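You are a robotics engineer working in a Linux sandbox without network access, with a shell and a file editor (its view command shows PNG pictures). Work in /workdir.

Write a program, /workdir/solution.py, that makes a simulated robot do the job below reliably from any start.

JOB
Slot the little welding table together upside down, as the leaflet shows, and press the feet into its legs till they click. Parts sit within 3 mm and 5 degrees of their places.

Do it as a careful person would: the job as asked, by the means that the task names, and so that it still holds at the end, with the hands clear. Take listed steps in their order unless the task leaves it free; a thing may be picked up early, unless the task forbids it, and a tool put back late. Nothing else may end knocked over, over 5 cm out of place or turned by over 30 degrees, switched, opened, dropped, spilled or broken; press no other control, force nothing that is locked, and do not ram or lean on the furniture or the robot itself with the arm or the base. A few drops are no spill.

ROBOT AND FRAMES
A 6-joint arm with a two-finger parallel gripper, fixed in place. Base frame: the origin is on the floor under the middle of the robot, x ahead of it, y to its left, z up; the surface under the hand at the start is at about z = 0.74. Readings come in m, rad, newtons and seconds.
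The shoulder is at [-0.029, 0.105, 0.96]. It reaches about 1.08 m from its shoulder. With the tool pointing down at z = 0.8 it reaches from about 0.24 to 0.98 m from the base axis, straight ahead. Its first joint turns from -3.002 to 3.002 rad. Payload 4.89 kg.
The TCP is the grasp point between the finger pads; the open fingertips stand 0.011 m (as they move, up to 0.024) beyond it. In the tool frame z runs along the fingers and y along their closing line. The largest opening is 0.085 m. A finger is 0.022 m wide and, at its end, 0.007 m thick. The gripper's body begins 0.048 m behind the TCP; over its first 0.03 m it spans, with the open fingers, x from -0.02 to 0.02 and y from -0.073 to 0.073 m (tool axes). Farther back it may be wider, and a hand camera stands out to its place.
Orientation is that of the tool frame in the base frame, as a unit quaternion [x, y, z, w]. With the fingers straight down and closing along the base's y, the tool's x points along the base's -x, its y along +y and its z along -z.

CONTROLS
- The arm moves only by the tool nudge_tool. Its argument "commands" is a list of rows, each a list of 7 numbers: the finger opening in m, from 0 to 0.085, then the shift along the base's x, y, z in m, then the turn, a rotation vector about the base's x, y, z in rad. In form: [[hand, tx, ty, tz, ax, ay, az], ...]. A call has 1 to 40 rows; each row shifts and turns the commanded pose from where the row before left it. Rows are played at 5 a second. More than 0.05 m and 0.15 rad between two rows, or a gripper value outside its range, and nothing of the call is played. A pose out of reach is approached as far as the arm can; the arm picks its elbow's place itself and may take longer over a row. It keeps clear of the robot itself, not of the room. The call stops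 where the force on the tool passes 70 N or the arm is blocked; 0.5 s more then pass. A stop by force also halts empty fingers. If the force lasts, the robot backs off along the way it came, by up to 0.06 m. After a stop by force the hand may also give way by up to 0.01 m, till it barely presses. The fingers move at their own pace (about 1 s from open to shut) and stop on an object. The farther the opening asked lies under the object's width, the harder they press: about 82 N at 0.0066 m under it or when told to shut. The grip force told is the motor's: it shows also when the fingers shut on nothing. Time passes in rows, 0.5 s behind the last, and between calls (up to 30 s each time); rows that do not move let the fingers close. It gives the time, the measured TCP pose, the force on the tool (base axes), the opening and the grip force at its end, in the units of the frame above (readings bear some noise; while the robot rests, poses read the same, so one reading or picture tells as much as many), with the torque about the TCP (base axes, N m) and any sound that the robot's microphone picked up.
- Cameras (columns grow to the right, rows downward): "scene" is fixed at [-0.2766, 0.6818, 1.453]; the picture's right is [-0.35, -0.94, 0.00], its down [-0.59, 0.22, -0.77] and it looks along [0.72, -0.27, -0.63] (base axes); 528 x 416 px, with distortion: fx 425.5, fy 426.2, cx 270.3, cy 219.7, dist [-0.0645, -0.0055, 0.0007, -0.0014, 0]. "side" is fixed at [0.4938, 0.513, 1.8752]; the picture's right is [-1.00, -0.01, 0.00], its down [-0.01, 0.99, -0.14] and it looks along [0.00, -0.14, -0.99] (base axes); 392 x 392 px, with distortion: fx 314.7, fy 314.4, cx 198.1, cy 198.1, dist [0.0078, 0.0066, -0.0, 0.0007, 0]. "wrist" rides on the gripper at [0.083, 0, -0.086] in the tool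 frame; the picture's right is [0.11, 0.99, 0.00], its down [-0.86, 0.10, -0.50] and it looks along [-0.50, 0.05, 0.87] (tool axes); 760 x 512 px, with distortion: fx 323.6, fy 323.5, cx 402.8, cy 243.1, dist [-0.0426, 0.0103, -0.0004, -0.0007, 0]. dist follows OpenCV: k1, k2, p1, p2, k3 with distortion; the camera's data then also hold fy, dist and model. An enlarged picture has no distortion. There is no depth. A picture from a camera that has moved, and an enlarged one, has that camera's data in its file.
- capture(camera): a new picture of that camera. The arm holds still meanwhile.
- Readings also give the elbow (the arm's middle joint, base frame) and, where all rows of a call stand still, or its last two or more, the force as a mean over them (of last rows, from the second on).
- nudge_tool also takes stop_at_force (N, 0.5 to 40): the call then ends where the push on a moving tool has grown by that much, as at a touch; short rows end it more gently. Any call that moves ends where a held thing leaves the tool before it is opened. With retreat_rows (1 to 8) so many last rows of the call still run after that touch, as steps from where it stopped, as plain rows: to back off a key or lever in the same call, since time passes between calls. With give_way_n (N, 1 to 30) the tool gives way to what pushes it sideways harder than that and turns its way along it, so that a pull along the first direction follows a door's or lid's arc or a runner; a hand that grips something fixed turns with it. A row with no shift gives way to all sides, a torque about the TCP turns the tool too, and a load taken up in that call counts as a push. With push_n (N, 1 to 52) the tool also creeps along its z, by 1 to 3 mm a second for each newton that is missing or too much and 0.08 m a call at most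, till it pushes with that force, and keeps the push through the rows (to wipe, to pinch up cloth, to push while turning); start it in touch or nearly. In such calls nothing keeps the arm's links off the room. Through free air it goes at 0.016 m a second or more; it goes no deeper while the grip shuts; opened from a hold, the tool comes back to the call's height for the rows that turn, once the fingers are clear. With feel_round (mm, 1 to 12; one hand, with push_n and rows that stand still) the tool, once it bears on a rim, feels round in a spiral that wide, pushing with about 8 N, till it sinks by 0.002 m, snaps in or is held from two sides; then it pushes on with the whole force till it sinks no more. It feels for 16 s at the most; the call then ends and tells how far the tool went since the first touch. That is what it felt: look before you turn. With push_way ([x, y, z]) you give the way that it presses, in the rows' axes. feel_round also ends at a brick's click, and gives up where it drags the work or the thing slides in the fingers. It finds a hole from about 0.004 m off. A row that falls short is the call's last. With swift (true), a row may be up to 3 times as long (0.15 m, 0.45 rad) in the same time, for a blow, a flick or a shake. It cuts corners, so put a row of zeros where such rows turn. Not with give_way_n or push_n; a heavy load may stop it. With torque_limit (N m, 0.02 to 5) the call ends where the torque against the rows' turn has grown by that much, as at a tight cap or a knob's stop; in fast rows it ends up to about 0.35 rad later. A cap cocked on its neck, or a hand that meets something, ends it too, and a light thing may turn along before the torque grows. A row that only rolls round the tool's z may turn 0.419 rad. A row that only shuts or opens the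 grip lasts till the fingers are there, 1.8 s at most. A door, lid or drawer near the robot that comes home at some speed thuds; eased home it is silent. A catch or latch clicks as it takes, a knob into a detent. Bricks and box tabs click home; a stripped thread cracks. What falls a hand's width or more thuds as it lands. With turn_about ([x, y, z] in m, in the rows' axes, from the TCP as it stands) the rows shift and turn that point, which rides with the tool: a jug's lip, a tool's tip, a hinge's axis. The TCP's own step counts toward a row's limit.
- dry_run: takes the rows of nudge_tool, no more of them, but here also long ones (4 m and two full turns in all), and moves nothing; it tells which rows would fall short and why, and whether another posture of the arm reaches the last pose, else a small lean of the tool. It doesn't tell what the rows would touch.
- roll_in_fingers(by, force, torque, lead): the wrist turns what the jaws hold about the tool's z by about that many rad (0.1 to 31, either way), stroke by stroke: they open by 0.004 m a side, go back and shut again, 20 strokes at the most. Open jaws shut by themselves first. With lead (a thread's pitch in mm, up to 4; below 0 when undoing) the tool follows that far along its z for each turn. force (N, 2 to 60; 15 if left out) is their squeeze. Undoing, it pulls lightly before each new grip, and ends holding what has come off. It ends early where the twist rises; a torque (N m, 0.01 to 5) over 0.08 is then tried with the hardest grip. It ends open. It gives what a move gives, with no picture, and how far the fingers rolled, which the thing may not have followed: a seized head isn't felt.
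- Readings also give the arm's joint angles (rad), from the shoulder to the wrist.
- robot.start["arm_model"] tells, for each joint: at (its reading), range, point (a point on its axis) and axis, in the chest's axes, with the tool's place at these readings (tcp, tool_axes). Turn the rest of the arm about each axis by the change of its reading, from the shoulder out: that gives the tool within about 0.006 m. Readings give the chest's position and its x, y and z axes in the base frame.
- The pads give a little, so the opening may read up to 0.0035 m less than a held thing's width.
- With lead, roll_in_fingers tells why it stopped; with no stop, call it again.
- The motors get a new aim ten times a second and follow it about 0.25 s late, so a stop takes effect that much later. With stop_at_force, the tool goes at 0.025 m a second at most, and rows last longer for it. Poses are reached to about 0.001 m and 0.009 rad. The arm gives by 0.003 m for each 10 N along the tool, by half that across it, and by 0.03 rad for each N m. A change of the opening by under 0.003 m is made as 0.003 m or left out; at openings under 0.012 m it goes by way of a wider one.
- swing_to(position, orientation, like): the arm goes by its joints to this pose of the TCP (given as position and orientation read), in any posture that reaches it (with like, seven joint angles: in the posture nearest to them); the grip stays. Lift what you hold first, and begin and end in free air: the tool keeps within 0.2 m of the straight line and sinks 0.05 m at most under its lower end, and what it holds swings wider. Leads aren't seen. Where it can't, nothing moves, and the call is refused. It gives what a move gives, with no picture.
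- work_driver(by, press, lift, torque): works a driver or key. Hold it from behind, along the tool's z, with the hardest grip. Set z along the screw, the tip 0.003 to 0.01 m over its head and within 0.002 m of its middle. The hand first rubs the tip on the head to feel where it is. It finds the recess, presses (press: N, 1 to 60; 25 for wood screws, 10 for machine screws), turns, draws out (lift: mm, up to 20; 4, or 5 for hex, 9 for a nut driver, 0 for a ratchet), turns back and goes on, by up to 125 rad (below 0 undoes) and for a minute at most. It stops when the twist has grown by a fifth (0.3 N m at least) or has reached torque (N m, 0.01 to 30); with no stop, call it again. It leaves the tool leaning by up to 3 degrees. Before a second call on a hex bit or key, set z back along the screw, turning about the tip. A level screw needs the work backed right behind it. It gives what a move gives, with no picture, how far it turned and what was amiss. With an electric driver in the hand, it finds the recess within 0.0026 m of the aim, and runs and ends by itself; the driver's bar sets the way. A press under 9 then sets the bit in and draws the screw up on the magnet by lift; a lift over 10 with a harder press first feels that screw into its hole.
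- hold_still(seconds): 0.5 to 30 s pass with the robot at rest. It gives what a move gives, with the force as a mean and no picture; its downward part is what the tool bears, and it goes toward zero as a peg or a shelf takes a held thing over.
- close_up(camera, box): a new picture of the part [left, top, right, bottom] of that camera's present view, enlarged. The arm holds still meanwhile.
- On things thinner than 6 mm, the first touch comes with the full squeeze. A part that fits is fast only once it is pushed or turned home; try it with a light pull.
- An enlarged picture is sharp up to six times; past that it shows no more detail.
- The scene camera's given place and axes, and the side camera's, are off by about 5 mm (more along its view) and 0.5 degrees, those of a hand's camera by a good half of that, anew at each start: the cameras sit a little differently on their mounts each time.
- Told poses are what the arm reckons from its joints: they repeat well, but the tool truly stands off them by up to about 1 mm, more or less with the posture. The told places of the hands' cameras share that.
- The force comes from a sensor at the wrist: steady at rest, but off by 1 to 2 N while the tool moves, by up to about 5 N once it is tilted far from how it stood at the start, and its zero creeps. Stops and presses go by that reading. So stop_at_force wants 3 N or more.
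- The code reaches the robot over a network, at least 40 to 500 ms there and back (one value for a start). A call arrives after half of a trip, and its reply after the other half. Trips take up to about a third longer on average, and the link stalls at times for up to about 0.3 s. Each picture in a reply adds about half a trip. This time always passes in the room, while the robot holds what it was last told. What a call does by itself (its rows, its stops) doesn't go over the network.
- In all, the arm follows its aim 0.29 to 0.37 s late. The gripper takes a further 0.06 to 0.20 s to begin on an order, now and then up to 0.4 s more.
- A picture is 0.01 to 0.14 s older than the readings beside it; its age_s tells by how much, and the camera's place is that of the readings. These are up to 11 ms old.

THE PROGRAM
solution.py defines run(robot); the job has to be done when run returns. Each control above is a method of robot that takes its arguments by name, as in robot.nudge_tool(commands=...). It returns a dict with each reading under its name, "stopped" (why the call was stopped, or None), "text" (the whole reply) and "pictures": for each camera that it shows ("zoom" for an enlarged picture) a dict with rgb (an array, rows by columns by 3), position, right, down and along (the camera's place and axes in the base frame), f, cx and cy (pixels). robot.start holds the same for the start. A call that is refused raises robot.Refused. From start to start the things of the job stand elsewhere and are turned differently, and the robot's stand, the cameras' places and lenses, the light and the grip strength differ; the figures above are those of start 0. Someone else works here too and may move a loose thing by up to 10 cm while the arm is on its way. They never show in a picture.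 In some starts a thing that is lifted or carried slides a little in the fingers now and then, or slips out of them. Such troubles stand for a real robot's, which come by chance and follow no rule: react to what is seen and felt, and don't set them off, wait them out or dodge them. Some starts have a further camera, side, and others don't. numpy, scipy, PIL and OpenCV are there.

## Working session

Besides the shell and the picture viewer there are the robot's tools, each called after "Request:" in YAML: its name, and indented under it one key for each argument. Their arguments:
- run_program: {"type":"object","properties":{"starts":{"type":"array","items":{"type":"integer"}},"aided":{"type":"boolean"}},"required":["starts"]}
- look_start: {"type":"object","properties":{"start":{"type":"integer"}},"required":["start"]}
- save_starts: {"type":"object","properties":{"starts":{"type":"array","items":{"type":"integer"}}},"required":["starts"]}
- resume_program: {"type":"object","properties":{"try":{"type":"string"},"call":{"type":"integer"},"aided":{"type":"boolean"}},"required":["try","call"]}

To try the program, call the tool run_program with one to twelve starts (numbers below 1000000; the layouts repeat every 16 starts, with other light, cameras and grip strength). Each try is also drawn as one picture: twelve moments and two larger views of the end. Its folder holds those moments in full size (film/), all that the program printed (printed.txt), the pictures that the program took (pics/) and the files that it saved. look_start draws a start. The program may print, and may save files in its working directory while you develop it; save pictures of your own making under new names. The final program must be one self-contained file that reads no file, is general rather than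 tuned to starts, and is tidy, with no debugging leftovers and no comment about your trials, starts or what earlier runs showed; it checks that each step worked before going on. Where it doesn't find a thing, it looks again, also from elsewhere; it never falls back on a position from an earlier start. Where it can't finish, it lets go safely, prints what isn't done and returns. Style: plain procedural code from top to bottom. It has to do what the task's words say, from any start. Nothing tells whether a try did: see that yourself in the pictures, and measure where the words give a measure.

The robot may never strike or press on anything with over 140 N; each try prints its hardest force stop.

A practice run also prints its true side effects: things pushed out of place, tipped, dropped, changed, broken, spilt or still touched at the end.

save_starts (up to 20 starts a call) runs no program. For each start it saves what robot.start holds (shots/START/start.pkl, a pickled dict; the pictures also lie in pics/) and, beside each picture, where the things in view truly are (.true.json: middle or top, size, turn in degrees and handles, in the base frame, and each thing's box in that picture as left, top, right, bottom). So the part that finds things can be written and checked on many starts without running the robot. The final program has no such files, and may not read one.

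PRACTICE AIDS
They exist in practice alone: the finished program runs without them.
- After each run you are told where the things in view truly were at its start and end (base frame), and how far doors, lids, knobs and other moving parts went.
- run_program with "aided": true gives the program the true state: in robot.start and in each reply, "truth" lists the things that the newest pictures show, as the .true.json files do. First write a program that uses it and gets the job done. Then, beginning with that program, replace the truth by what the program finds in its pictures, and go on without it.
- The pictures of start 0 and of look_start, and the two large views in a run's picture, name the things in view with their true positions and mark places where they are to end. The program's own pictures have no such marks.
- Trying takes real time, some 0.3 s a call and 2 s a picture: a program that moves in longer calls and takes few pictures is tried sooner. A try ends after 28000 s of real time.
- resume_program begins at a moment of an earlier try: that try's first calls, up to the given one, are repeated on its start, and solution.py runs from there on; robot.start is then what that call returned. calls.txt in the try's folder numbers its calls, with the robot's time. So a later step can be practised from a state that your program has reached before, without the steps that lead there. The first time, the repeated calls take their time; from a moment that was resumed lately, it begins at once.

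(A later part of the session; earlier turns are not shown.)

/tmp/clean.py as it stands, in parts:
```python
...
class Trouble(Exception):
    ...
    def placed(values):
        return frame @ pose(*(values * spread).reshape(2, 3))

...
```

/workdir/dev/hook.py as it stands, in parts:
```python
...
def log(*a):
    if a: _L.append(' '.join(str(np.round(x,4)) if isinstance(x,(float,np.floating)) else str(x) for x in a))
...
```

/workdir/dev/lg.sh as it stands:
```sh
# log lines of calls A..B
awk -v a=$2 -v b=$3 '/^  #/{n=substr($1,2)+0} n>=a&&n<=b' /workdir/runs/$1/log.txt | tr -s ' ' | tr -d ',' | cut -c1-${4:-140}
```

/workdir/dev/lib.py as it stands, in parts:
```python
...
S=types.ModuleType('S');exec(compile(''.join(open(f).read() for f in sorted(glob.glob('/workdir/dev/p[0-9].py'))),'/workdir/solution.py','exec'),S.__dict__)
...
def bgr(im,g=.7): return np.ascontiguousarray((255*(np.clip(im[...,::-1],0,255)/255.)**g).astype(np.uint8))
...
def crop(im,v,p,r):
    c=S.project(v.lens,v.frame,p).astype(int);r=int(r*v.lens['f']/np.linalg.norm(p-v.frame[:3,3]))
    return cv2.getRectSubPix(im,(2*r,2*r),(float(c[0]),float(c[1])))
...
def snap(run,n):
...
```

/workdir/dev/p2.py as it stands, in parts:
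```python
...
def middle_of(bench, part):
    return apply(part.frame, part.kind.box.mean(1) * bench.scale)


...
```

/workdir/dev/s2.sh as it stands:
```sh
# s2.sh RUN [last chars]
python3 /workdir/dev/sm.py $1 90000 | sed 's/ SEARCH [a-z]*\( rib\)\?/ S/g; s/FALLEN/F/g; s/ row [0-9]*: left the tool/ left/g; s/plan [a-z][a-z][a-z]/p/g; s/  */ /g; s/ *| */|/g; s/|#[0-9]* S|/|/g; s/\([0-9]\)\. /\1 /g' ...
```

Request:
run_program:
  starts: [200,201,202,203,204,205,206,207,208,209,210,211]
  aided: true

```text
start 200: the program ran to its end; ended at 842 s after 405 calls; force stops 0; side effects: none; picture: runs/029_start200/film.png
truly, at the start (base frame, m): long rib middle [0.262, 0.612, 0.771], turned -46.0 degrees; cross rib middle [0.663, 0.275, 0.775], turned -46.0 degrees; table leg middle [0.48, 0.833, 0.8], turned -38.0 degrees; long rib middle [0.29, 0.639, 0.771], turned -46.0 degrees; cross rib middle [0.69, 0.247, 0.775], turned -46.0 degrees; table leg middle [0.394, 0.774, 0.8], turned -70.0 degrees; long rib middle [0.319, 0.666, 0.771], turned -46.0 degrees; cross rib middle [0.717, 0.218, 0.775], turned -46.0 degrees; table leg middle [0.483, 0.627, 0.8], turned -48.0 degrees; long rib middle [0.347, 0.694, 0.771], turned -46.0 degrees; cross rib middle [0.745, 0.19, 0.775], turned -46.0 degrees; table leg middle [0.612, 0.625, 0.8], turned -93.0 degrees; rubber foot middle [0.503, 0.723, 0.758], turned 157.0 degrees; rubber foot middle [0.512, 0.274, 0.758], turned -154.0 degrees; rubber foot middle [0.773, 0.486, 0.758], turned 153.0 degrees; rubber foot middle [0.744, 0.416, 0.758], turned -2.0 degrees
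truly, at the end (base frame, m): long rib middle [0.545, 0.391, 0.766], turned 173.0 degrees; cross rib middle [0.476, 0.444, 0.77], turned -7.0 degrees; table leg middle [0.646, 0.484, 0.808], turned -97.0 degrees; long rib middle [0.542, 0.361, 0.766], turned 173.0 degrees; cross rib middle [0.446, 0.448, 0.77], turned -7.0 degrees; table leg middle [0.469, 0.506, 0.808], turned -7.0 degrees; long rib middle [0.555, 0.481, 0.766], turned 173.0 degrees; cross rib middle [0.624, 0.426, 0.77], turned -7.0 degrees; table leg middle [0.455, 0.387, 0.808], turned -97.0 degrees; long rib middle [0.559, 0.51, 0.766], turned 173.0 degrees; cross rib middle [0.654, 0.423, 0.77], turned -7.0 degrees; table leg middle [0.632, 0.366, 0.808], turned -97.0 degrees; rubber foot middle [0.469, 0.506, 0.865], turned -173.0 degrees; rubber foot middle [0.632, 0.366, 0.865], turned 176.0 degrees; rubber foot middle [0.455, 0.387, 0.865], turned 121.0 degrees; rubber foot middle [0.646, 0.484, 0.865], turned 2.0 degrees

start 201: the program ran to its end; ended at 1545 s after 661 calls; force stops 0; side effects: none; picture: runs/029_start201/film.png
truly, at the start (base frame, m): long rib middle [0.289, 0.676, 0.759], turned -44.0 degrees; cross rib middle [0.703, 0.349, 0.762], turned -44.0 degrees; table leg middle [0.399, 0.872, 0.786], turned -68.0 degrees; long rib middle [0.315, 0.702, 0.759], turned -44.0 degrees; cross rib middle [0.722, 0.316, 0.762], turned -45.0 degrees; table leg middle [0.409, 0.81, 0.786], turned -48.0 degrees; long rib middle [0.34, 0.729, 0.759], turned -44.0 degrees; cross rib middle [0.756, 0.298, 0.762], turned -44.0 degrees; table leg middle [0.426, 0.759, 0.786], turned -38.0 degrees; long rib middle [0.366, 0.755, 0.759], turned -44.0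 degrees; cross rib middle [0.783, 0.272, 0.762], turned -44.0 degrees; table leg middle [0.452, 0.648, 0.786], turned -80.0 degrees; rubber foot middle [0.817, 0.525, 0.746], turned 32.0 degrees; rubber foot middle [0.447, 0.481, 0.746], turned 29.0 degrees; rubber foot middle [0.757, 0.508, 0.746], turned -88.0 degrees; rubber foot middle [0.927, 0.457, 0.746], turned -81.0 degrees
truly, at the end (base frame, m): long rib middle [0.541, 0.501, 0.754], turned -58.0 degrees; cross rib middle [0.542, 0.585, 0.772], turned -58.0 degrees; table leg middle [0.67, 0.483, 0.794], turned -58.0 degrees; long rib middle [0.517, 0.486, 0.754], turned -58.0 degrees; cross rib middle [0.524, 0.606, 0.761], turned -58.0 degrees; table leg middle [0.579, 0.625, 0.794], turned -58.0 degrees; long rib middle [0.59, 0.539, 0.745], turned -60.0 degrees; cross rib middle [0.614, 0.464, 0.761], turned -58.0 degrees; table leg middle [0.484, 0.565, 0.794], turned -58.0 degrees; long rib middle [0.636, 0.561, 0.754], turned -58.0 degrees; cross rib middle [0.629, 0.441, 0.761], turned -58.0 degrees; table leg middle [0.574, 0.423, 0.794], turned -58.0 degrees; rubber foot middle [0.574, 0.423, 0.847], turned 44.0 degrees; rubber foot middle [0.484, 0.565, 0.847], turned 44.0 degrees; rubber foot middle [0.579, 0.625, 0.847], turned -112.0 degrees; rubber foot middle [0.67, 0.483, 0.847], turned -68.0 degrees

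start 202: the program ran to its end; ended at 798 s after 383 calls; force stops 0; side effects: none; picture: runs/029_start202/film.png
truly, at the start (base frame, m): long rib middle [0.341, 0.67, 0.763], turned -42.0 degrees; cross rib middle [0.765, 0.368, 0.767], turned -42.0 degrees; table leg middle [0.346, 0.885, 0.794], turned -49.0 degrees; long rib middle [0.369, 0.701, 0.763], turned -42.0 degrees; cross rib middle [0.796, 0.339, 0.767], turned -42.0 degrees; table leg middle [0.457, 0.804, 0.794], turned -24.0 degrees; long rib middle [0.398, 0.732, 0.763], turned -42.0 degrees; cross rib middle [0.827, 0.311, 0.767], turned -42.0 degrees; table leg middle [0.489, 0.761, 0.794], turned -26.0 degrees; long rib middle [0.426, 0.763, 0.763], turned -42.0 degrees; cross rib middle [0.858, 0.282, 0.767], turned -42.0 degrees; table leg middle [0.533, 0.75, 0.794], turned -31.0 degrees; rubber foot middle [1.024, 0.359, 0.748], turned -129.0 degrees; rubber foot middle [0.917, 0.404, 0.748], turned 127.0 degrees; rubber foot middle [0.619, 0.394, 0.748], turned 117.0 degrees; rubber foot middle [0.933, 0.235, 0.748], turned -166.0 degrees
truly, at the end (base frame, m): long rib middle [0.62, 0.528, 0.758], turned 129.0 degrees; cross rib middle [0.608, 0.621, 0.762], turned -51.0 degrees; table leg middle [0.769, 0.524, 0.803], turned -51.0 degrees; long rib middle [0.595, 0.508, 0.758], turned 129.0 degrees; cross rib middle [0.588, 0.646, 0.762], turned -51.0 degrees; table leg middle [0.668, 0.443, 0.803], turned -51.0 degrees; long rib middle [0.696, 0.589, 0.758], turned 129.0 degrees; cross rib middle [0.708, 0.496, 0.762], turned -51.0 degrees; table leg middle [0.547, 0.593, 0.803], turned 39.0 degrees; long rib middle [0.72, 0.609, 0.758], turned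 129.0 degrees; cross rib middle [0.728, 0.471, 0.762], turned -51.0 degrees; table leg middle [0.648, 0.674, 0.803], turned -51.0 degrees; rubber foot middle [0.769, 0.524, 0.863], turned -101.0 degrees; rubber foot middle [0.668, 0.443, 0.863], turned 148.0 degrees; rubber foot middle [0.648, 0.674, 0.863], turned 73.0 degrees; rubber foot middle [0.547, 0.593, 0.863], turned -129.0 degrees

start 203: the program ran to its end; ended at 932 s after 428 calls; force stops 0; side effects: none; picture: runs/029_start203/film.png
truly, at the start (base frame, m): long rib middle [0.316, 0.593, 0.759], turned -55.0 degrees; cross rib middle [0.66, 0.199, 0.762], turned -55.0 degrees; table leg middle [0.407, 0.791, 0.788], turned -36.0 degrees; long rib middle [0.349, 0.616, 0.759], turned -55.0 degrees; cross rib middle [0.683, 0.166, 0.762], turned -55.0 degrees; table leg middle [0.444, 0.686, 0.788], turned -65.0 degrees; long rib middle [0.382, 0.639, 0.759], turned -55.0 degrees; cross rib middle [0.706, 0.133, 0.762], turned -55.0 degrees; table leg middle [0.571, 0.699, 0.788], turned -81.0 degrees; long rib middle [0.415, 0.661, 0.759], turned -55.0 degrees; cross rib middle [0.729, 0.1, 0.762], turned -55.0 degrees; table leg middle [0.629, 0.59, 0.788], turned -35.0 degrees; rubber foot middle [0.754, 0.377, 0.745], turned -127.0 degrees; rubber foot middle [0.802, 0.24, 0.745], turned -160.0 degrees; rubber foot middle [0.983, 0.244, 0.745], turned -164.0 degrees; rubber foot middle [0.571, 0.038, 0.745], turned 172.0 degrees
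truly, at the end (base frame, m): long rib middle [0.517, 0.394, 0.754], turned -110.0 degrees; cross rib middle [0.587, 0.449, 0.757], turned -110.0 degrees; table leg middle [0.535, 0.485, 0.797], turned -20.0 degrees; long rib middle [0.489, 0.404, 0.754], turned -110.0 degrees; cross rib middle [0.597, 0.478, 0.757], turned -110.0 degrees; table leg middle [0.473, 0.313, 0.797], turned -110.0 degrees; long rib middle [0.604, 0.362, 0.754], turned -110.0 degrees; cross rib middle [0.535, 0.306, 0.757], turned -110.0 degrees; table leg middle [0.588, 0.271, 0.797], turned -110.0 degrees; long rib middle [0.632, 0.352, 0.754], turned -110.0 degrees; cross rib middle [0.524, 0.278, 0.757], turned -110.0 degrees; table leg middle [0.65, 0.442, 0.797], turned -20.0 degrees; rubber foot middle [0.473, 0.313, 0.854], turned -173.0 degrees; rubber foot middle [0.535, 0.485, 0.854], turned -93.0 degrees; rubber foot middle [0.588, 0.271, 0.854], turned 167.0 degrees; rubber foot middle [0.65, 0.442, 0.854], turned -101.0 degrees

start 204: the program ran to its end; ended at 1017 s after 433 calls; force stops 0; side effects: none; picture: runs/029_start204/film.png
truly, at the start (base frame, m): long rib middle [0.192, 0.631, 0.763], turned -45.0 degrees; cross rib middle [0.605, 0.304, 0.767], turned -45.0 degrees; table leg middle [0.209, 0.856, 0.791], turned -41.0 degrees; long rib middle [0.219, 0.658, 0.763], turned -45.0 degrees; cross rib middle [0.631, 0.277, 0.767], turned -45.0 degrees; table leg middle [0.366, 0.842, 0.791], turned -64.0 degrees; long rib middle [0.246, 0.685, 0.763], turned -45.0 degrees; cross rib middle [0.658, 0.251, 0.767], turned -45.0 degrees; table leg middle [0.357, 0.715, 0.791], turned -2.0 degrees; long rib middle [0.272, 0.712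, 0.763], turned -45.0 degrees; cross rib middle [0.685, 0.224, 0.767], turned -45.0 degrees; table leg middle [0.427, 0.674, 0.791], turned 9.0 degrees; rubber foot middle [0.413, 0.312, 0.75], turned -163.0 degrees; rubber foot middle [0.719, 0.421, 0.75], turned -169.0 degrees; rubber foot middle [0.642, 0.406, 0.75], turned 151.0 degrees; rubber foot middle [0.543, 0.289, 0.75], turned -156.0 degrees
truly, at the end (base frame, m): long rib middle [0.486, 0.496, 0.758], turned 128.0 degrees; cross rib middle [0.476, 0.58, 0.762], turned -52.0 degrees; table leg middle [0.421, 0.555, 0.799], turned -52.0 degrees; long rib middle [0.463, 0.479, 0.758], turned 128.0 degrees; cross rib middle [0.458, 0.602, 0.762], turned -52.0 degrees; table leg middle [0.527, 0.42, 0.799], turned -52.0 degrees; long rib middle [0.554, 0.55, 0.758], turned 128.0 degrees; cross rib middle [0.564, 0.466, 0.762], turned -52.0 degrees; table leg middle [0.513, 0.626, 0.799], turned -52.0 degrees; long rib middle [0.577, 0.567, 0.758], turned 128.0 degrees; cross rib middle [0.581, 0.444, 0.762], turned -52.0 degrees; table leg middle [0.618, 0.491, 0.799], turned 38.0 degrees; rubber foot middle [0.513, 0.626, 0.853], turned -146.0 degrees; rubber foot middle [0.421, 0.555, 0.853], turned -153.0 degrees; rubber foot middle [0.527, 0.42, 0.853], turned 130.0 degrees; rubber foot middle [0.618, 0.491, 0.853], turned -81.0 degrees

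start 205: the program ran to its end; ended at 1037 s after 399 calls; force stops 0; side effects: none; picture: runs/029_start205/film.png
truly, at the start (base frame, m): long rib middle [0.183, 0.64, 0.77], turned -44.0 degrees; cross rib middle [0.597, 0.322, 0.774], turned -44.0 degrees; table leg middle [0.409, 0.785, 0.801], turned -26.0 degrees; long rib middle [0.212, 0.67, 0.77], turned -44.0 degrees; cross rib middle [0.626, 0.293, 0.774], turned -44.0 degrees; table leg middle [0.242, 0.81, 0.801], turned -91.0 degrees; long rib middle [0.241, 0.699, 0.77], turned -44.0 degrees; cross rib middle [0.656, 0.264, 0.774], turned -44.0 degrees; table leg middle [0.34, 0.733, 0.801], turned -48.0 degrees; long rib middle [0.27, 0.728, 0.77], turned -44.0 degrees; cross rib middle [0.685, 0.235, 0.774], turned -44.0 degrees; table leg middle [0.387, 0.691, 0.801], turned -5.0 degrees; rubber foot middle [0.329, 0.393, 0.756], turned -133.0 degrees; rubber foot middle [0.574, 0.606, 0.756], turned 78.0 degrees; rubber foot middle [0.88, 0.285, 0.756], turned -64.0 degrees; rubber foot middle [0.433, 0.257, 0.756], turned -19.0 degrees
truly, at the end (base frame, m): long rib middle [0.447, 0.459, 0.765], turned 142.0 degrees; cross rib middle [0.414, 0.544, 0.769], turned -38.0 degrees; table leg middle [0.363, 0.505, 0.809], turned -38.0 degrees; long rib middle [0.428, 0.435, 0.765], turned 142.0 degrees; cross rib middle [0.389, 0.564, 0.769], turned -38.0 degrees; table leg middle [0.44, 0.605, 0.809], turned -128.0 degrees; long rib middle [0.505, 0.534, 0.765], turned 142.0 degrees; cross rib middle [0.537, 0.449, 0.769], turned -38.0 degrees; table leg middle [0.589, 0.489, 0.809], turned -38.0 degrees; long rib middle [0.524, 0.559, 0.765], turned 142.0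 degrees; cross rib middle [0.562, 0.429, 0.769], turned -38.0 degrees; table leg middle [0.511, 0.389, 0.809], turned 52.0 degrees; rubber foot middle [0.589, 0.489, 0.868], turned -128.0 degrees; rubber foot middle [0.363, 0.505, 0.868], turned 90.0 degrees; rubber foot middle [0.511, 0.389, 0.868], turned -29.0 degrees; rubber foot middle [0.44, 0.605, 0.868], turned 17.0 degrees

start 206: the program ran to its end; ended at 949 s after 419 calls; force stops 0; side effects: none; picture: runs/029_start206/film.png
truly, at the start (base frame, m): long rib middle [0.373, 0.548, 0.767], turned -57.0 degrees; cross rib middle [0.704, 0.14, 0.771], turned -57.0 degrees; table leg middle [0.42, 0.756, 0.796], turned -33.0 degrees; long rib middle [0.406, 0.569, 0.767], turned -57.0 degrees; cross rib middle [0.725, 0.107, 0.771], turned -57.0 degrees; table leg middle [0.594, 0.647, 0.796], turned -37.0 degrees; long rib middle [0.438, 0.59, 0.767], turned -57.0 degrees; cross rib middle [0.741, 0.072, 0.771], turned -58.0 degrees; table leg middle [0.527, 0.613, 0.796], turned -46.0 degrees; long rib middle [0.47, 0.61, 0.767], turned -57.0 degrees; cross rib middle [0.768, 0.031, 0.771], turned -68.0 degrees; table leg middle [0.598, 0.593, 0.796], turned -79.0 degrees; rubber foot middle [0.75, 0.258, 0.754], turned -19.0 degrees; rubber foot middle [1.011, 0.164, 0.754], turned -133.0 degrees; rubber foot middle [0.688, -0.05, 0.754], turned -132.0 degrees; rubber foot middle [0.88, -0.034, 0.754], turned -11.0 degrees
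truly, at the end (base frame, m): long rib middle [0.579, 0.312, 0.762], turned -97.0 degrees; cross rib middle [0.704, 0.14, 0.771], turned -57.0 degrees; table leg middle [0.42, 0.756, 0.796], turned -33.0 degrees; long rib middle [0.55, 0.315, 0.762], turned -96.0 degrees; cross rib middle [0.725, 0.107, 0.771], turned -57.0 degrees; table leg middle [0.594, 0.647, 0.796], turned -37.0 degrees; long rib middle [0.667, 0.302, 0.762], turned -97.0 degrees; cross rib middle [0.741, 0.072, 0.771], turned -58.0 degrees; table leg middle [0.527, 0.613, 0.796], turned -46.0 degrees; long rib middle [0.695, 0.298, 0.762], turned -97.0 degrees; cross rib middle [0.768, 0.031, 0.772], turned -68.0 degrees; table leg middle [0.598, 0.593, 0.796], turned -79.0 degrees; rubber foot middle [0.75, 0.258, 0.754], turned -19.0 degrees; rubber foot middle [1.011, 0.164, 0.754], turned -133.0 degrees; rubber foot middle [0.688, -0.05, 0.754], turned -132.0 degrees; rubber foot middle [0.88, -0.034, 0.754], turned -11.0 degrees
Stopped: a cross rib could not be put into its place.
Not done: cross rib, 4 of 4 not fitted.
Not done: leg, 4 of 4 not fitted.
Not done: foot, 4 of 4 not fitted.

start 207: the program ran to its end; ended at 1016 s after 454 calls; force stops 0; side effects: none; picture: runs/029_start207/film.png
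truly, at the start (base frame, m): long rib middle [0.225, 0.659, 0.764], turned -46.0 degrees; cross rib middle [0.628, 0.328, 0.768], turned -46.0 degrees; table leg middle [0.227, 0.872, 0.795], turned -73.0 degrees; long rib middle [0.255, 0.688, 0.764], turned -46.0 degrees; cross rib middle [0.657, 0.298, 0.768], turned -46.0 degrees; table leg middle [0.325, 0.824, 0.795], turned -47.0 degrees; long rib middle [0.285, 0.716, 0.764], turned -46.0 degrees; cross rib middle [0.685, 0.268, 0.768], turned -46.0 degrees; table leg middle [0.388, 0.774, 0.795], turned -33.0 degrees; long rib middle [0.315, 0.745, 0.764], turned -46.0 degrees; cross rib middle [0.714, 0.238, 0.768], turned -46.0 degrees; table leg middle [0.444, 0.71, 0.795], turned -40.0 degrees; rubber foot middle [0.41, 0.431, 0.75], turned 166.0 degrees; rubber foot middle [0.475, 0.327, 0.75], turned -11.0 degrees; rubber foot middle [0.567, 0.349, 0.75], turned 7.0 degrees; rubber foot middle [0.743, 0.489, 0.75], turned -118.0 degrees
truly, at the end (base frame, m): long rib middle [0.482, 0.49, 0.759], turned 134.0 degrees; cross rib middle [0.462, 0.58, 0.763], turned -46.0 degrees; table leg middle [0.629, 0.5, 0.804], turned -136.0 degrees; long rib middle [0.46, 0.469, 0.759], turned 134.0 degrees; cross rib middle [0.44, 0.603, 0.763], turned -46.0 degrees; table leg middle [0.537, 0.412, 0.804], turned -46.0 degrees; long rib middle [0.551, 0.557, 0.759], turned 134.0 degrees; cross rib middle [0.572, 0.466, 0.763], turned -46.0 degrees; table leg middle [0.406, 0.548, 0.804], turned -46.0 degrees; long rib middle [0.574, 0.578, 0.759], turned 134.0 degrees; cross rib middle [0.593, 0.444, 0.763], turned -46.0 degrees; table leg middle [0.497, 0.636, 0.804], turned -46.0 degrees; rubber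 foot middle [0.406, 0.548, 0.864], turned 173.0 degrees; rubber foot middle [0.497, 0.636, 0.864], turned 1.0 degrees; rubber foot middle [0.629, 0.5, 0.864], turned -84.0 degrees; rubber foot middle [0.537, 0.412, 0.864], turned -127.0 degrees

start 208: the program ran to its end; ended at 957 s after 412 calls; force stops 0; side effects: none; picture: runs/029_start208/film.png
truly, at the start (base frame, m): long rib middle [0.299, 0.649, 0.767], turned -56.0 degrees; cross rib middle [0.64, 0.256, 0.771], turned -56.0 degrees; table leg middle [0.451, 0.839, 0.799], turned -50.0 degrees; long rib middle [0.336, 0.668, 0.767], turned -56.0 degrees; cross rib middle [0.663, 0.221, 0.771], turned -56.0 degrees; table leg middle [0.538, 0.771, 0.799], turned -72.0 degrees; long rib middle [0.369, 0.696, 0.767], turned -56.0 degrees; cross rib middle [0.687, 0.186, 0.771], turned -56.0 degrees; table leg middle [0.484, 0.71, 0.799], turned -99.0 degrees; long rib middle [0.4, 0.725, 0.767], turned -56.0 degrees; cross rib middle [0.711, 0.151, 0.771], turned -56.0 degrees; table leg middle [0.538, 0.716, 0.799], turned -90.0 degrees; rubber foot middle [0.57, 0.106, 0.753], turned -139.0 degrees; rubber foot middle [0.848, 0.292, 0.753], turned -128.0 degrees; rubber foot middle [0.468, 0.272, 0.753], turned -39.0 degrees; rubber foot middle [0.883, 0.201, 0.753], turned -137.0 degrees
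truly, at the end (base frame, m): long rib middle [0.569, 0.412, 0.762], turned 145.0 degrees; cross rib middle [0.53, 0.497, 0.766], turned -35.0 degrees; table leg middle [0.712, 0.45, 0.807], turned -34.0 degrees; long rib middle [0.551, 0.386, 0.762], turned 145.0 degrees; cross rib middle [0.504, 0.515, 0.766], turned -35.0 degrees; table leg middle [0.639, 0.344, 0.807], turned -34.0 degrees; long rib middle [0.624, 0.492, 0.762], turned 145.0 degrees; cross rib middle [0.662, 0.406, 0.766], turned -35.0 degrees; table leg middle [0.481, 0.453, 0.807], turned -35.0 degrees; long rib middle [0.642, 0.518, 0.762], turned 145.0 degrees; cross rib middle [0.688, 0.388, 0.766], turned -35.0 degrees; table leg middle [0.554, 0.559, 0.807], turned -125.0 degrees; rubber foot middle [0.481, 0.453, 0.868], turned -82.0 degrees; rubber foot middle [0.639, 0.344, 0.868], turned -91.0 degrees; rubber foot middle [0.554, 0.559, 0.868], turned 3.0 degrees; rubber foot middle [0.712, 0.45, 0.868], turned -84.0 degrees

start 209: the program ran to its end; ended at 961 s after 431 calls; force stops 0; side effects: none; picture: runs/029_start209/film.png
truly, at the start (base frame, m): long rib middle [0.27, 0.598, 0.76], turned -55.0 degrees; cross rib middle [0.616, 0.21, 0.764], turned -55.0 degrees; table leg middle [0.438, 0.809, 0.792], turned -50.0 degrees; long rib middle [0.305, 0.623, 0.76], turned -55.0 degrees; cross rib middle [0.64, 0.175, 0.764], turned -55.0 degrees; table leg middle [0.555, 0.648, 0.792], turned -36.0 degrees; long rib middle [0.34, 0.647, 0.76], turned -55.0 degrees; cross rib middle [0.664, 0.14, 0.764], turned -55.0 degrees; table leg middle [0.455, 0.711, 0.792], turned -61.0 degrees; long rib middle [0.375, 0.671, 0.76], turned -55.0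 degrees; cross rib middle [0.688, 0.105, 0.764], turned -55.0 degrees; table leg middle [0.487, 0.602, 0.792], turned -25.0 degrees; rubber foot middle [0.831, 0.131, 0.745], turned 149.0 degrees; rubber foot middle [0.82, 0.035, 0.745], turned 169.0 degrees; rubber foot middle [0.482, 0.121, 0.745], turned -173.0 degrees; rubber foot middle [0.714, 0.312, 0.745], turned 83.0 degrees
truly, at the end (base frame, m): long rib middle [0.548, 0.384, 0.755], turned 142.0 degrees; cross rib middle [0.515, 0.473, 0.759], turned -38.0 degrees; table leg middle [0.542, 0.535, 0.8], turned -38.0 degrees; long rib middle [0.528, 0.359, 0.755], turned 142.0 degrees; cross rib middle [0.489, 0.493, 0.759], turned -38.0 degrees; table leg middle [0.462, 0.432, 0.8], turned -38.0 degrees; long rib middle [0.608, 0.462, 0.755], turned 142.0 degrees; cross rib middle [0.642, 0.373, 0.759], turned -38.0 degrees; table leg middle [0.695, 0.415, 0.8], turned -38.0 degrees; long rib middle [0.628, 0.487, 0.755], turned 142.0 degrees; cross rib middle [0.667, 0.353, 0.759], turned -38.0 degrees; table leg middle [0.615, 0.311, 0.8], turned -38.0 degrees; rubber foot middle [0.615, 0.311, 0.862], turned -167.0 degrees; rubber foot middle [0.462, 0.432, 0.862], turned -130.0 degrees; rubber foot middle [0.542, 0.535, 0.862], turned -126.0 degrees; rubber foot middle [0.695, 0.415, 0.862], turned 94.0 degrees

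start 210: the program ran to its end; ended at 884 s after 394 calls; force stops 0; side effects: none; picture: runs/029_start210/film.png
truly, at the start (base frame, m): long rib middle [0.196, 0.709, 0.758], turned -47.0 degrees; cross rib middle [0.592, 0.373, 0.762], turned -47.0 degrees; table leg middle [0.246, 0.914, 0.79], turned -56.0 degrees; long rib middle [0.228, 0.738, 0.758], turned -47.0 degrees; cross rib middle [0.621, 0.341, 0.762], turned -47.0 degrees; table leg middle [0.4, 0.917, 0.79], turned -9.0 degrees; long rib middle [0.26, 0.768, 0.758], turned -47.0 degrees; cross rib middle [0.65, 0.309, 0.762], turned -47.0 degrees; table leg middle [0.382, 0.849, 0.79], turned -46.0 degrees; long rib middle [0.292, 0.797, 0.758], turned -47.0 degrees; cross rib middle [0.68, 0.278, 0.762], turned -47.0 degrees; table leg middle [0.426, 0.762, 0.79], turned -58.0 degrees; rubber foot middle [0.42, 0.421, 0.743], turned 118.0 degrees; rubber foot middle [0.702, 0.448, 0.743], turned -92.0 degrees; rubber foot middle [0.465, 0.322, 0.743], turned 35.0 degrees; rubber foot middle [0.819, 0.414, 0.743], turned 174.0 degrees
truly, at the end (base frame, m): long rib middle [0.48, 0.498, 0.752], turned 158.0 degrees; cross rib middle [0.422, 0.574, 0.756], turned -22.0 degrees; table leg middle [0.565, 0.446, 0.798], turned -22.0 degrees; long rib middle [0.468, 0.468, 0.752], turned 158.0 degrees; cross rib middle [0.392, 0.586, 0.756], turned -22.0 degrees; table leg middle [0.613, 0.568, 0.798], turned -22.0 degrees; long rib middle [0.517, 0.59, 0.752], turned 158.0 degrees; cross rib middle [0.574, 0.513, 0.756], turned -22.0 degrees; table leg middle [0.432, 0.641, 0.798], turned -22.0 degrees; long rib middle [0.529, 0.62, 0.752], turned 158.0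 degrees; cross rib middle [0.605, 0.501, 0.756], turned -22.0 degrees; table leg middle [0.383, 0.519, 0.798], turned -22.0 degrees; rubber foot middle [0.383, 0.519, 0.861], turned 152.0 degrees; rubber foot middle [0.613, 0.568, 0.861], turned -46.0 degrees; rubber foot middle [0.432, 0.641, 0.861], turned 79.0 degrees; rubber foot middle [0.565, 0.446, 0.861], turned -143.0 degrees

start 211: the program ran to its end; ended at 1058 s after 429 calls; force stops 0; side effects: none; picture: runs/029_start211/film.png
truly, at the start (base frame, m): long rib middle [0.384, 0.67, 0.776], turned -50.0 degrees; cross rib middle [0.763, 0.313, 0.78], turned -50.0 degrees; table leg middle [0.561, 0.885, 0.807], turned -32.0 degrees; long rib middle [0.416, 0.697, 0.776], turned -50.0 degrees; cross rib middle [0.79, 0.281, 0.78], turned -50.0 degrees; table leg middle [0.637, 0.818, 0.807], turned -54.0 degrees; long rib middle [0.448, 0.724, 0.776], turned -50.0 degrees; cross rib middle [0.817, 0.249, 0.78], turned -50.0 degrees; table leg middle [0.576, 0.789, 0.807], turned -54.0 degrees; long rib middle [0.48, 0.751, 0.776], turned -50.0 degrees; cross rib middle [0.844, 0.217, 0.78], turned -50.0 degrees; table leg middle [0.599, 0.667, 0.807], turned -48.0 degrees; rubber foot middle [0.571, 0.334, 0.761], turned -73.0 degrees; rubber foot middle [0.832, 0.1, 0.761], turned -52.0 degrees; rubber foot middle [0.87, 0.175, 0.761], turned 162.0 degrees; rubber foot middle [0.864, 0.419, 0.761], turned -75.0 degrees
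truly, at the end (base frame, m): long rib middle [0.623, 0.427, 0.771], turned 158.0 degrees; cross rib middle [0.567, 0.501, 0.775], turned -22.0 degrees; table leg middle [0.706, 0.377, 0.815], turned -112.0 degrees; long rib middle [0.612, 0.398, 0.771], turned 158.0 degrees; cross rib middle [0.538, 0.512, 0.775], turned -22.0 degrees; table leg middle [0.753, 0.496, 0.815], turned -112.0 degrees; long rib middle [0.659, 0.516, 0.771], turned 158.0 degrees; cross rib middle [0.715, 0.442, 0.775], turned -22.0 degrees; table leg middle [0.576, 0.566, 0.815], turned -22.0 degrees; long rib middle [0.671, 0.546, 0.771], turned 158.0 degrees; cross rib middle [0.745, 0.43, 0.775], turned -22.0 degrees; table leg middle [0.529, 0.448, 0.815], turned -21.0 degrees; rubber foot middle [0.576, 0.566, 0.876], turned -29.0 degrees; rubber foot middle [0.706, 0.377, 0.876], turned -62.0 degrees; rubber foot middle [0.753, 0.496, 0.876], turned -92.0 degrees; rubber foot middle [0.529, 0.448, 0.876], turned -23.0 degrees
```

```bash
cd /workdir; sh dev/s2.sh 029 330 | grep -v -E "start201|start206" | sed 's/029_start//; s/plans/p/; s/clicks/c/; s/|#[0-9]* DONE//'; cat > dev/ev.sh <<'E'
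awk -v a=$2 -v b=$3 '/^  #/{n=substr($1,2)+0; next} n>=a&&n<=b&&!/^carry/{print n": "$0}' /workdir/runs/$1/log.txt | sed 's/\(\.[0-9][0-9]\)[0-9]*/\1/g' | tr -d '[]' | tr -s ' ' | cut -c1-${4:-80} | tr '\n' '|'; echo
E
sh dev/ev.sh 029_start201 60 260; echo; sh dev/ev.sh 029_start206 100 200
```

```text
200 p 16 grip 80.4 c 4|#106 pushed lon 2.094|#169 pushed cro 2.7107|#172 REGRIP 2.98|#261 hand leg 1.03 x1.6 z1.9 p-15 T-3.3 0.2 0.3 0.0|#272 look leg 0.8 0.2 -2.4 -0.4|#405 FINAL 1.5 2.1 1.8 0 
202 p 16 grip 48.6 c 4|#383 FINAL 0.7 1.1 2 0 
203 p 16 grip 64.3 c 4|#104 NEWLEG 0.62 0.57 0.84 0.66 0|#428 FINAL 2.5 2.2 1.8 0 
204 p 16 grip 50.5 c 4|#433 FINAL 0.9 0.7 0.6 0 
205 p 16 grip 91.2 c 4|#399 FINAL 0.7 1.1 1.2 0 
207 p 17 grip 91.1 c 4|#175 look cro 0.1 -3.8 1.0 0.3|#177 look cro 0.0 0.1 2.5 -0.0|#179 look cro 0.0 0.0 1.3 0.0|#422 WIDER|#454 FINAL 0.8 1.1 0.5 0 
208 p 16 grip 51.2 c 4|#137 pushed lon 2.6295|#140 REGRIP 2.81|#412 FINAL 1 0.6 0.5 0 
209 p 16 grip 68.0 c 4|#251 look cro 0.9 1.5 -0.3 3.2|#256 MOVED|#431 FINAL 1.4 1.7 0.7 0 
210 p 16 grip 92.0 c 4|#394 FINAL 1 0.8 1.5 0 
211 p 16 grip 69.2 c 4|#429 FINAL 1.5 1.9 2.2 1 
63: NEWLEG 0.39 0.65 0.84 0.75 0|64: PLAN long rib 1.75 315.85 702.78 777.23 0. 0. |66: look 1.0 0.33 -0.12 -0.12|75: inhand 1.31 -0.54 0.81 0. 0. -0. 4.01 T -0.8 -1.4 0.4 1. |77: touch 0.06|80: pushed 0 0 -0.79|86: look 1.0 -0.12 0.06 -0.33|87: PLAN long rib 1.91 341.6 729.18 777.57 0. 0. |89: look 1.0 0.1 -0.29 -0.87|98: inhand 0.9 1.5 0.82 0. 0. -0. -0.13 T -5.9 -1.3 -1.9 0. |100: touch 1.85|103: pushed 0 0 -2.54|109: look 0.5 -0.47 0.62 2.45|110: PLAN long rib 1.26 367.45 755.55 777.48 0.2 -39.81|112: look 1.0 0.04 -0.3 -0.16|121: inhand 1.23 0. 0.67 0. -0. 0. -0.39 T -0.9 -0.8 -0.8 0. |123: touch 0.00|126: pushed 0 0 -1.29|132: look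 1.0 0.06 0.23 0.03|133: PLAN cross rib 1.98 704.5 348.8 777.35 0. 0. |135: look 0.97 -0. -0.18 -0.33|144: inhand 1.4 0.37 0.85 0. 0. -0. 0.52 T 1.3 -1.2 -0.5 0. |146: pushed 0 0 -0.77|152: look 0.0 0.01 -0.61 0.4 |154: look 0.27 -0.79 -0.76 0.04|156: look 0.0 0.01 1.09 -0.01|160: plate 0.98 -0.21 -0.1 0. 0.31|160: SEARCH cross rib|166: fallen 0.59 93.3 -43.2 24.9 10. |172: fallen 0.58 -3.6 -4.1 -5.3 10. |172: WIDER|228: FALLEN 0.66 -72.1 -41.5 1.8 10. |234: FALLEN 0.71 1.3 -1.4 -0.4 10. |240: fallen 0.58 -9.3 -183.1 62.1 10. |246: fallen 0.52 50.7 90.4 9.3 10. |252: fallen 0.53 -0.2 7.4 20.4 10. |258: FALLEN 0.70 1.1 -1.3 -0.2 10. |

101: inhand 1.32 -0.08 0.27 -0. 0. -0. 0.2 T -0.1 -0.3 -0. 0. |103: touch -0.03|106: pushed 0 0 -4.43|112: look 1.0 0.3 -0.11 -0.03|113: PLAN long rib 1.76 470.63 609.78 785.83 0. -19.2 |115: look 1.0 -0.16 0.35 0.1 |124: inhand 1.18 -0.25 0.25 0. 0. -0. -0.84 T -0.3 -0.1 -0.4 0. |126: touch -0.05|129: pushed 0 0 -3.47|135: look 1.0 -0.3 -0.19 -0.09|136: PLAN cross rib 1.97 767.58 31.2 785.5 0. 0. |138: look 0.97 0.13 0.03 0.33|144: LOST cross rib 0.08|153: plate 1.0 0.06 0.02 0. 0.12|153: SEARCH cross rib|159: PLAN cross rib 1.97 767.66 31.23 785.94 0. 0. |161: look 0.97 0.3 0.13 0.07|167: LOST cross rib 0.08|176: plate 0.97 -0.07 0.11 0. 0.12|176: SEARCH cross rib|182: PLAN cross rib 1.97 767.63 31.25 786.16 0. 0. |184: look 0.97 0.16 0.38 -0.04|190: LOST cross rib 0.08|199: plate 0.99 -0.12 -0.08 0. 0.15|199: SEARCH cross rib|
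```

```bash
cd /workdir; sh dev/lg.sh 029_start206 141 145 170; echo; sh dev/lg.sh 029_start201 93 106 125; cd dev; python3 - <<'E'
from lib import *
arm,b,views=snap('029_start201',100)
ims=[cv2.resize(bgr(v.lens['rgb'],.6),(386,260),interpolation=cv2.INTER_AREA) for v in views(98,109)]
for v in views(89,112): print(v.n,[(t['centre'],t['tilt'],t['yaw']) for t in v.truth if 'long' in t['name']][2:3])
cv2.imwrite('foot.png',np.hstack(ims))
E
```

```text
 #141 304.0 4 [0.7673 0.0309 0.8336] [-0.6 0.4 0.8] [-0.02 -0.09 0.01] 0.0147 0.1 
 #142 307.5 14 [0.7676 0.0308 0.7895] [-0.7 0.5 0.6] [-0.06 -0.12 0.02] 0.0147 0.0 
 #143 309.2 3 [0.7675 0.0311 0.7897] [-0.6 1.0 0.6] [0.07 -0.05 0.03] 0.0035 31.4 
 #144 311.4 9 [0.7674 0.0314 0.8261] [-0.3 0.0 -0.2] [0.02 -0.05 -0.01] 0.0 28.0 stopped in row 9: the held thing left the tool; the commanded pose is now the measured on
LOST cross rib 0.0832
 #145 312.2 1 [0.7674 0.0313 0.8252] [-0.2 -0.2 -0.1] [0.05 -0.04 0.01] 0.0 28.4 

 #93 208.5 14 [0.342 0.7296 0.7811] [-0.3 0.3 -0.1] [-0.03 -0.04 0.0] 0.0145 0.1 
 #94 210.2 3 [0.3417 0.7293 0.7812] [-0.4 0.1 0.2] [-0.02 -0.01 0.06] 0.0037 23.7 
 #95 212.7 9 [0.3415 0.729 0.8197] [-0.2 0.3 -3.0] [-0.04 -0.04 -0.01] 0.0037 23.9 
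carry long rib 0.161 0
 #96 220.1 32 [0.6118 0.5456 0.8217] [-0.4 0.4 -2.4] [-0.06 -0.05 0.01] 0.0037 23.9 
 #97 222.9 10 [0.612 0.5458 0.7917] [0.2 0.1 -2.2] [-0.01 0.01 0.01] 0.0037 23.5 
 #98 picture
inhand 0.9 [1.5 0.82 0. ] [ 0. -0. -0.13] T [-5.9 -1.3 -1.9 0. ]
 #99 224.6 4 [0.615 0.5496 0.7899] [-0.4 0.3 -2.2] [-0.05 -0.07 0.01] 0.0037 23.5 
 #100 227.0 12 [0.6154 0.5497 0.7853] [-0.3 0.7 -1.8] [-0.11 -0.08 0.02] 0.0037 23.9 stopped in row 9: F ro 
touch 1.8555
 #101 229.7 10 [0.6178 0.5514 0.7851] [-3.0 -1.1 9.1] [-0.21 0.05 0.03] 0.0037 23.9 
 #102 231.6 5 [0.6108 0.5466 0.7857] [-0.3 0.2 8.9] [-0.05 0.01 0.03] 0.0037 24.4 
 #103 233.9 8 [0.611 0.5465 0.7746] [-1.4 -0.9 14.3] [-0.11 0.0 0.01] 0.0037 23.4 
pushed 0 0 -2.5467
 #104 234.8 1 [0.61 0.5461 0.7747] [0.6 0.0 -0.1] [0.03 0.04 -0.01] 0.0037 23.4 
 #105 236.3 3 [0.6101 0.5462 0.7747] [0.0 0.4 0.0] [-0.04 0.01 0.01] 0.0147 0.1 
 #106 237.7 3 [0.6097 0.5459 0.8189] [-0.1 0.0 0.0] [0.01 -0.03 -0.01] 0.0147 0.0 
89 [([0.34, 0.729, 0.759], 0, -44.0)]
90 [([0.34, 0.729, 0.759], 0, -44.0)]
98 [([0.609, 0.549, 0.767], 0, -57.0)]
109 [([0.607, 0.549, 0.761], 0, -57.0)]
110 [([0.607, 0.549, 0.761], 0, -57.0)]
112 [([0.607, 0.549, 0.761], 0, -57.0)]
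```

View /workdir/dev/foot.png

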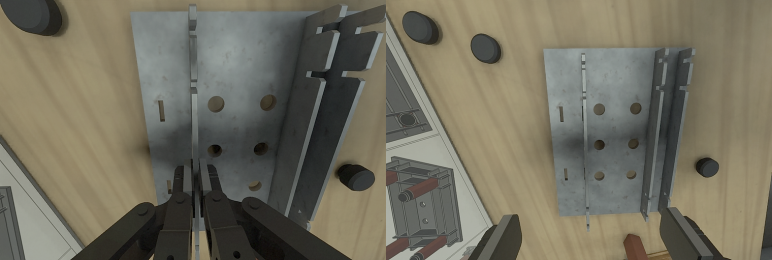

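```bash
cd /workdir; n=$(awk '/^  #/{n=substr($1,2)+0} /STUCK/{print n; exit}' runs/020_start14/log.txt); sh dev/lg.sh 020_start14 $((n-1)) $((n+32)) 112 | grep -v picture | awk '!/^ #/ || $14+0>5 || /stopped/' | cut -d' ' -f1-2,5- | head -24; cd dev; cat > t24.py <<'E'
from lib import *
import re
num=lambda l:[float(x) for x in re.findall(r'-?\d+\.?\d*(?:e[-+]?\d+)?',l)]
R={};H={}
for d in glob.glob('/workdir/runs/02[7-9]*'):
    st=0
    for l in open(d+'/log.txt'):
        if l.startswith('  #'): n=int(num(l)[0])
        if l.startswith('PLAN'): k=l[5:8];st=0
        if l.startswith('pushed'): st=num(l)[2]<2.5
        if l.startswith('inhand'): H.setdefault(k,[]).append((num(l)[0],d[-3:],n,num(l)[7:10]))
        if l.startswith('look') and st: R.setdefault(k,[]).append((*num(l),d[-3:],n));st=0
for k,r in R.items():
    print(k,len(r),'low',[(round(x[0],2),x[4],x[5]) for x in sorted(r)[:4]],'dz',[(x[3],x[4],x[5]) for x in sorted(r,key=lambda x:-abs(x[3]))[:4]])
    if k in('lon','cro'): print('   ',[(round(x[0],2),*x[1:]) for x in sorted(H[k])[:5]])
E
python3 t24.py | tr -d "',"
```

```text
 #139 [0.7689 0.0322 0.7896] [-0.2 0.9 0.7] [-0.03 0.04 -0.02] 0.0036 64.1 
 #140 [0.7688 0.0322 0.7898] [0.3 0.3 0.6] [-0.05 -0.18 -0.02] 0.0036 64.6 stopped in row 5: F ro 
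STUCK
 #141 [0.7688 0.0322 0.7898] [-0.8 0.3 0.6] [-0.08 -0.09 0.0] 0.0036 64.6 
 #142 [0.7688 0.0322 0.7897] [-0.3 0.5 0.4] [-0.12 -0.05 -0.02] 0.0036 64.1 
PLAN cross 1.97 705.04 140.24 785.92 0. 0. ]
look 1.0 0.15 -0. ]
 #153 [0.7052 0.14 0.79] [-0.7 -0.2 1.0] [0.11 -0.02 0.05] 0.0036 64.5 
 #154 [0.705 0.1403 0.8294] [0.4 0.2 -2.1] [-0.04 0.04 -0.02] 0.0036 64.1 
 #155 [0.6331 0.3791 0.8551] [0.4 -1.1 -1.5] [0.16 0.04 0.02] 0.0036 65.2 
 #156 [0.6329 0.3793 0.8252] [0.0 0.0 -1.3] [0.0 -0.02 0.01] 0.0036 64.1 
inhand 1.3286 0. ] [0. 0. 0.17] T [0.4 0.1 0.5 0. ]
 #158 [0.6332 0.3803 0.8239] [0.0 -0.5 -1.6] [0.06 -0.03 0.01] 0.0036 64.3 
 #159 [0.6329 0.3799 0.7851] [-0.4 -0.4 -0.4] [0.02 -0.07 0.01] 0.0036 64.8 stopped in row 25: F r 
pushed 0
 #160 [0.6329 0.3798 0.7851] [-0.8 -0.8 5.2] [0.02 0.52 0.09] 0.0036 64.9 
look 0.8 -0.25]
PLAN cross 1.96 725.94 107.81 785.77 0. 0. ]
look 1.0 -0.1 0.46]
lon 88 low [(0.5 201 109) (0.86 124 141) (0.9 203 173) (0.9 123 135)] dz [(2.45 201 109) (0.48 207 126) (0.47 124 107) (0.43 124 187)]
    [(0.4 202 117 [-0.3 -0.2 -1.2]) (0.65 200 101 [0.2 -0.6 -1.2]) (0.73 112 168 [-2.5 0.1 0.2]) (0.73 208 132 [-0.0 0.8 -2.9]) (0.9 123 78 [2.1 0.9 -0.7])]
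cro 85 low [(0.0 201 152) (0.5 201 319) (0.5 201 339) (0.75 135 278)] dz [(3.71 201 363) (3.61 201 383) (3.17 209 251) (1.79 113 490)]
    [(0.4 113 428 [-9.9 -0.2 0.9]) (0.4 113 439 [-8.6 -0.1 0.1]) (0.82 210 143 [-0.5 -1.2 1.1]) (0.97 210 163 [0.1 -1.1 0.8]) (1.07 211 179 [-1.3 0.1 2.5])]
leg 81 low [(0.69 113 608) (0.8 200 249) (0.8 208 283) (0.8 123 284)] dz [(-0.99 113 608) (-0.96 210 261) (-0.87 211 293) (-0.83 211 270)]
foo 69 low [(0.71 207 415) (0.74 210 371) (0.75 112 434) (0.75 130 393)] dz [(1.63 123 410) (1.6 201 602) (1.58 123 365) (1.49 123 548)]
```

```bash
cd /workdir; grep -l "STUCK" runs/*/log.txt | tr '\n' ' '; n=$(awk '/^  #/{n=substr($1,2)+0} /PLAN cross/{m=n} END{print m}' runs/020_start14/log.txt); sh dev/lg.sh 020_start14 $((n+7)) $((n+22)) 112 | grep -v picture | cut -d' ' -f1-2,5- | head -16; sh dev/ev.sh 029_start209 232 258;  sh dev/lg.sh 029_start209 244 247 112; cd dev; python3 - <<'E'
from lib import *
arm,b,views=snap('029_start209',260)
for v in views(232,262): print(v.n,min([(np.linalg.norm(t['centre']-S.middle_of(b,b.placed[-1])).round(4).item(),t['centre'],t['tilt']) for t in v.truth if 'cross' in t['name']])[1:],end=' ')
E
```

```text
runs/015_start14/log.txt runs/019_start14/log.txt runs/020_start14/log.txt  #290 [0.7601 0.0344 0.7947] [1.6 -0.8 0.1] [-0.16 0.0 0.12] 0.0041 64.3 
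 #291 [0.76 0.0347 0.8352] [0.0 0.0 -1.9] [-0.01 -0.01 0.01] 0.0036 64.6 
 #292 [0.61 0.2061 0.8536] [0.1 -0.5 -2.2] [0.07 -0.02 0.02] 0.0036 64.8 
 #293 [0.61 0.2064 0.8234] [-0.1 -0.1 -1.9] [0.02 -0.05 0.02] 0.0036 64.2 
 #294 [0.5969 0.2165 0.8233] [0.2 0.1 -2.2] [-0.01 -0.01 0.03] 0.0036 64.2 
 #295 [0.5968 0.2164 0.8164] [-0.5 -1.1 0.7] [0.06 -0.07 -0.01] 0.0036 64.7 stopped in row 6: F ro 
REGRIP 1.1969
 #296 [0.5969 0.2164 0.8164] [0.3 -0.3 -0.1] [0.03 0.03 0.01] 0.012 0.1 
 #297 [0.5979 0.2161 0.8156] [-0.4 0.2 -0.1] [-0.03 -0.06 0.02] 0.012 0.1 
 #298 [0.5979 0.2162 0.8156] [-0.2 0.8 -0.2] [-0.03 -0.05 0.0] 0.0036 64.4 
 #299 [0.6099 0.2061 0.8236] [-0.9 0.4 -2.6] [-0.07 -0.16 0.01] 0.0036 64.4 
inhand 1.4 0.59 -0. ] [ 0. -0. 0.4] T [ 0.3 -0.3 0.4 0. ]
 #301 [0.6122 0.2067 0.8233] [-0.3 0.6 -2.2] [-0.09 -0.07 0.0] 0.0036 64.2 
 #302 [0.6129 0.206 0.7846] [-1.3 -0.9 0.0] [0.0 -0.34 -0.05] 0.0036 64.5 stopped in row 25: F r 
pushed 0
 #303 [0.6125 0.2061 0.7846] [-1.1 -0.9 2.0] [-0.06 -0.32 -0.09] 0.0036 64.9 
232: PLAN cross rib 1.96 688.32 104.39 780.62 0. 0. |234: look 0.95 -0.07 -0.34 0.51|243: inhand 1.4 0.43 0.12 0. -0. 0. 3.2 T -0.6 -0.1 -0.3 0. |245: pushed 0 0 -0.30|251: look 0.92 1.5 -0.33 3.17|256: plate 1.0 -0.62 -0.15 -0. 1.51|256: MOVED|256: PLAN leg 1.98 555.6 647.75 849.85 0. 0. |258: look 1.0 0.44 -0.87 0.55|
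 #244 578.6 3 [0.6669 0.3524 0.8189] [-1.3 -1.1 -2.1] [0.15 -0.18 0.0] 0.0044 65.4 
 #245 584.7 27 [0.6676 0.3533 0.7769] [-3.3 -2.7 2.6] [0.31 -0.27 0.03] 0.0044 65.0 stopped in row 27: F r 
pushed 0 0 -0.3062
 #246 585.6 1 [0.667 0.3532 0.7769] [-0.1 -0.3 3.0] [-0.13 0.08 0.01] 0.0044 64.9 
 #247 587.8 3 [0.6669 0.3532 0.7769] [-0.8 -1.1 0.3] [0.15 -0.11 0.01] 0.016 0.0 
232 ([0.642, 0.373, 0.759], 0) 234 ([0.642, 0.373, 0.759], 0) 235 ([0.642, 0.373, 0.759], 0) 243 ([0.642, 0.373, 0.759], 0) 251 ([0.667, 0.353, 0.759], 0) 252 ([0.667, 0.353, 0.759], 0) 254 ([0.667, 0.353, 0.759], 0) 256 ([0.667, 0.353, 0.759], 0) 258 ([0.667, 0.353, 0.759], 0) 259 ([0.667, 0.353, 0.759], 0) 
```

```bash
cd /workdir; sh dev/lg.sh 020_start14 282 289 112 | cut -d' ' -f1-2,5-; grep -h "stopped in row.*F r" runs/020_start14/log.txt | head -0; grep -E "^ *(140|283|284)[ :.]" runs/020_start14/calls.txt | cut -c1-200; cd dev; python3 - <<'E'
from lib import *
arm,b,views=snap('029_start206',136)
v=views(138,138)[0];p=min(b.loose,key=lambda p:np.linalg.norm(p.frame[:3,3]-[.768,.031,.785]))
V=views(155,159)
ims=[cv2.resize(crop(bgr(v.lens['rgb'],.6),v,p.frame[:3,3]-[0,0,.02],.1),(330,330),interpolation=cv2.INTER_AREA) for v in V]
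cv2.imwrite('foot.png',np.hstack(ims))
E
```

```text
 #282 [0.8337 0.0191 0.9932] [-1.0 -0.4 0.0] [0.08 -0.14 0.0] 0.0847 0.1 
 #283
FALLEN 0.8683 -1.3 4. ]
PLAN cross 1.95 761.46 34.48 791.8 0. 0. ]
 #284 [0.7606 0.0345 0.9134] [-0.1 0.2 -0.1] [-0.02 -0.03 0.01] 0.0847 0.0 
 #285
look 1.0 -0.04]
 #286
 #287 [0.7606 0.0345 0.9134] [0.1 -0.1 -0.2] [0.02 0.01 0.01] 0.0149 0.1 
 #288 [0.7599 0.0348 0.8407] [0.3 0.1 -1.0] [-0.02 0.01 0.01] 0.0149 0.1 
 #289 [0.76 0.0347 0.7946] [-0.1 0.4 -0.1] [-0.08 -0.05 0.02] 0.0149 0.0 
140 315.9 s nudge_tool
283 682.6 s close_up
284 707.7 s nudge_tool
```

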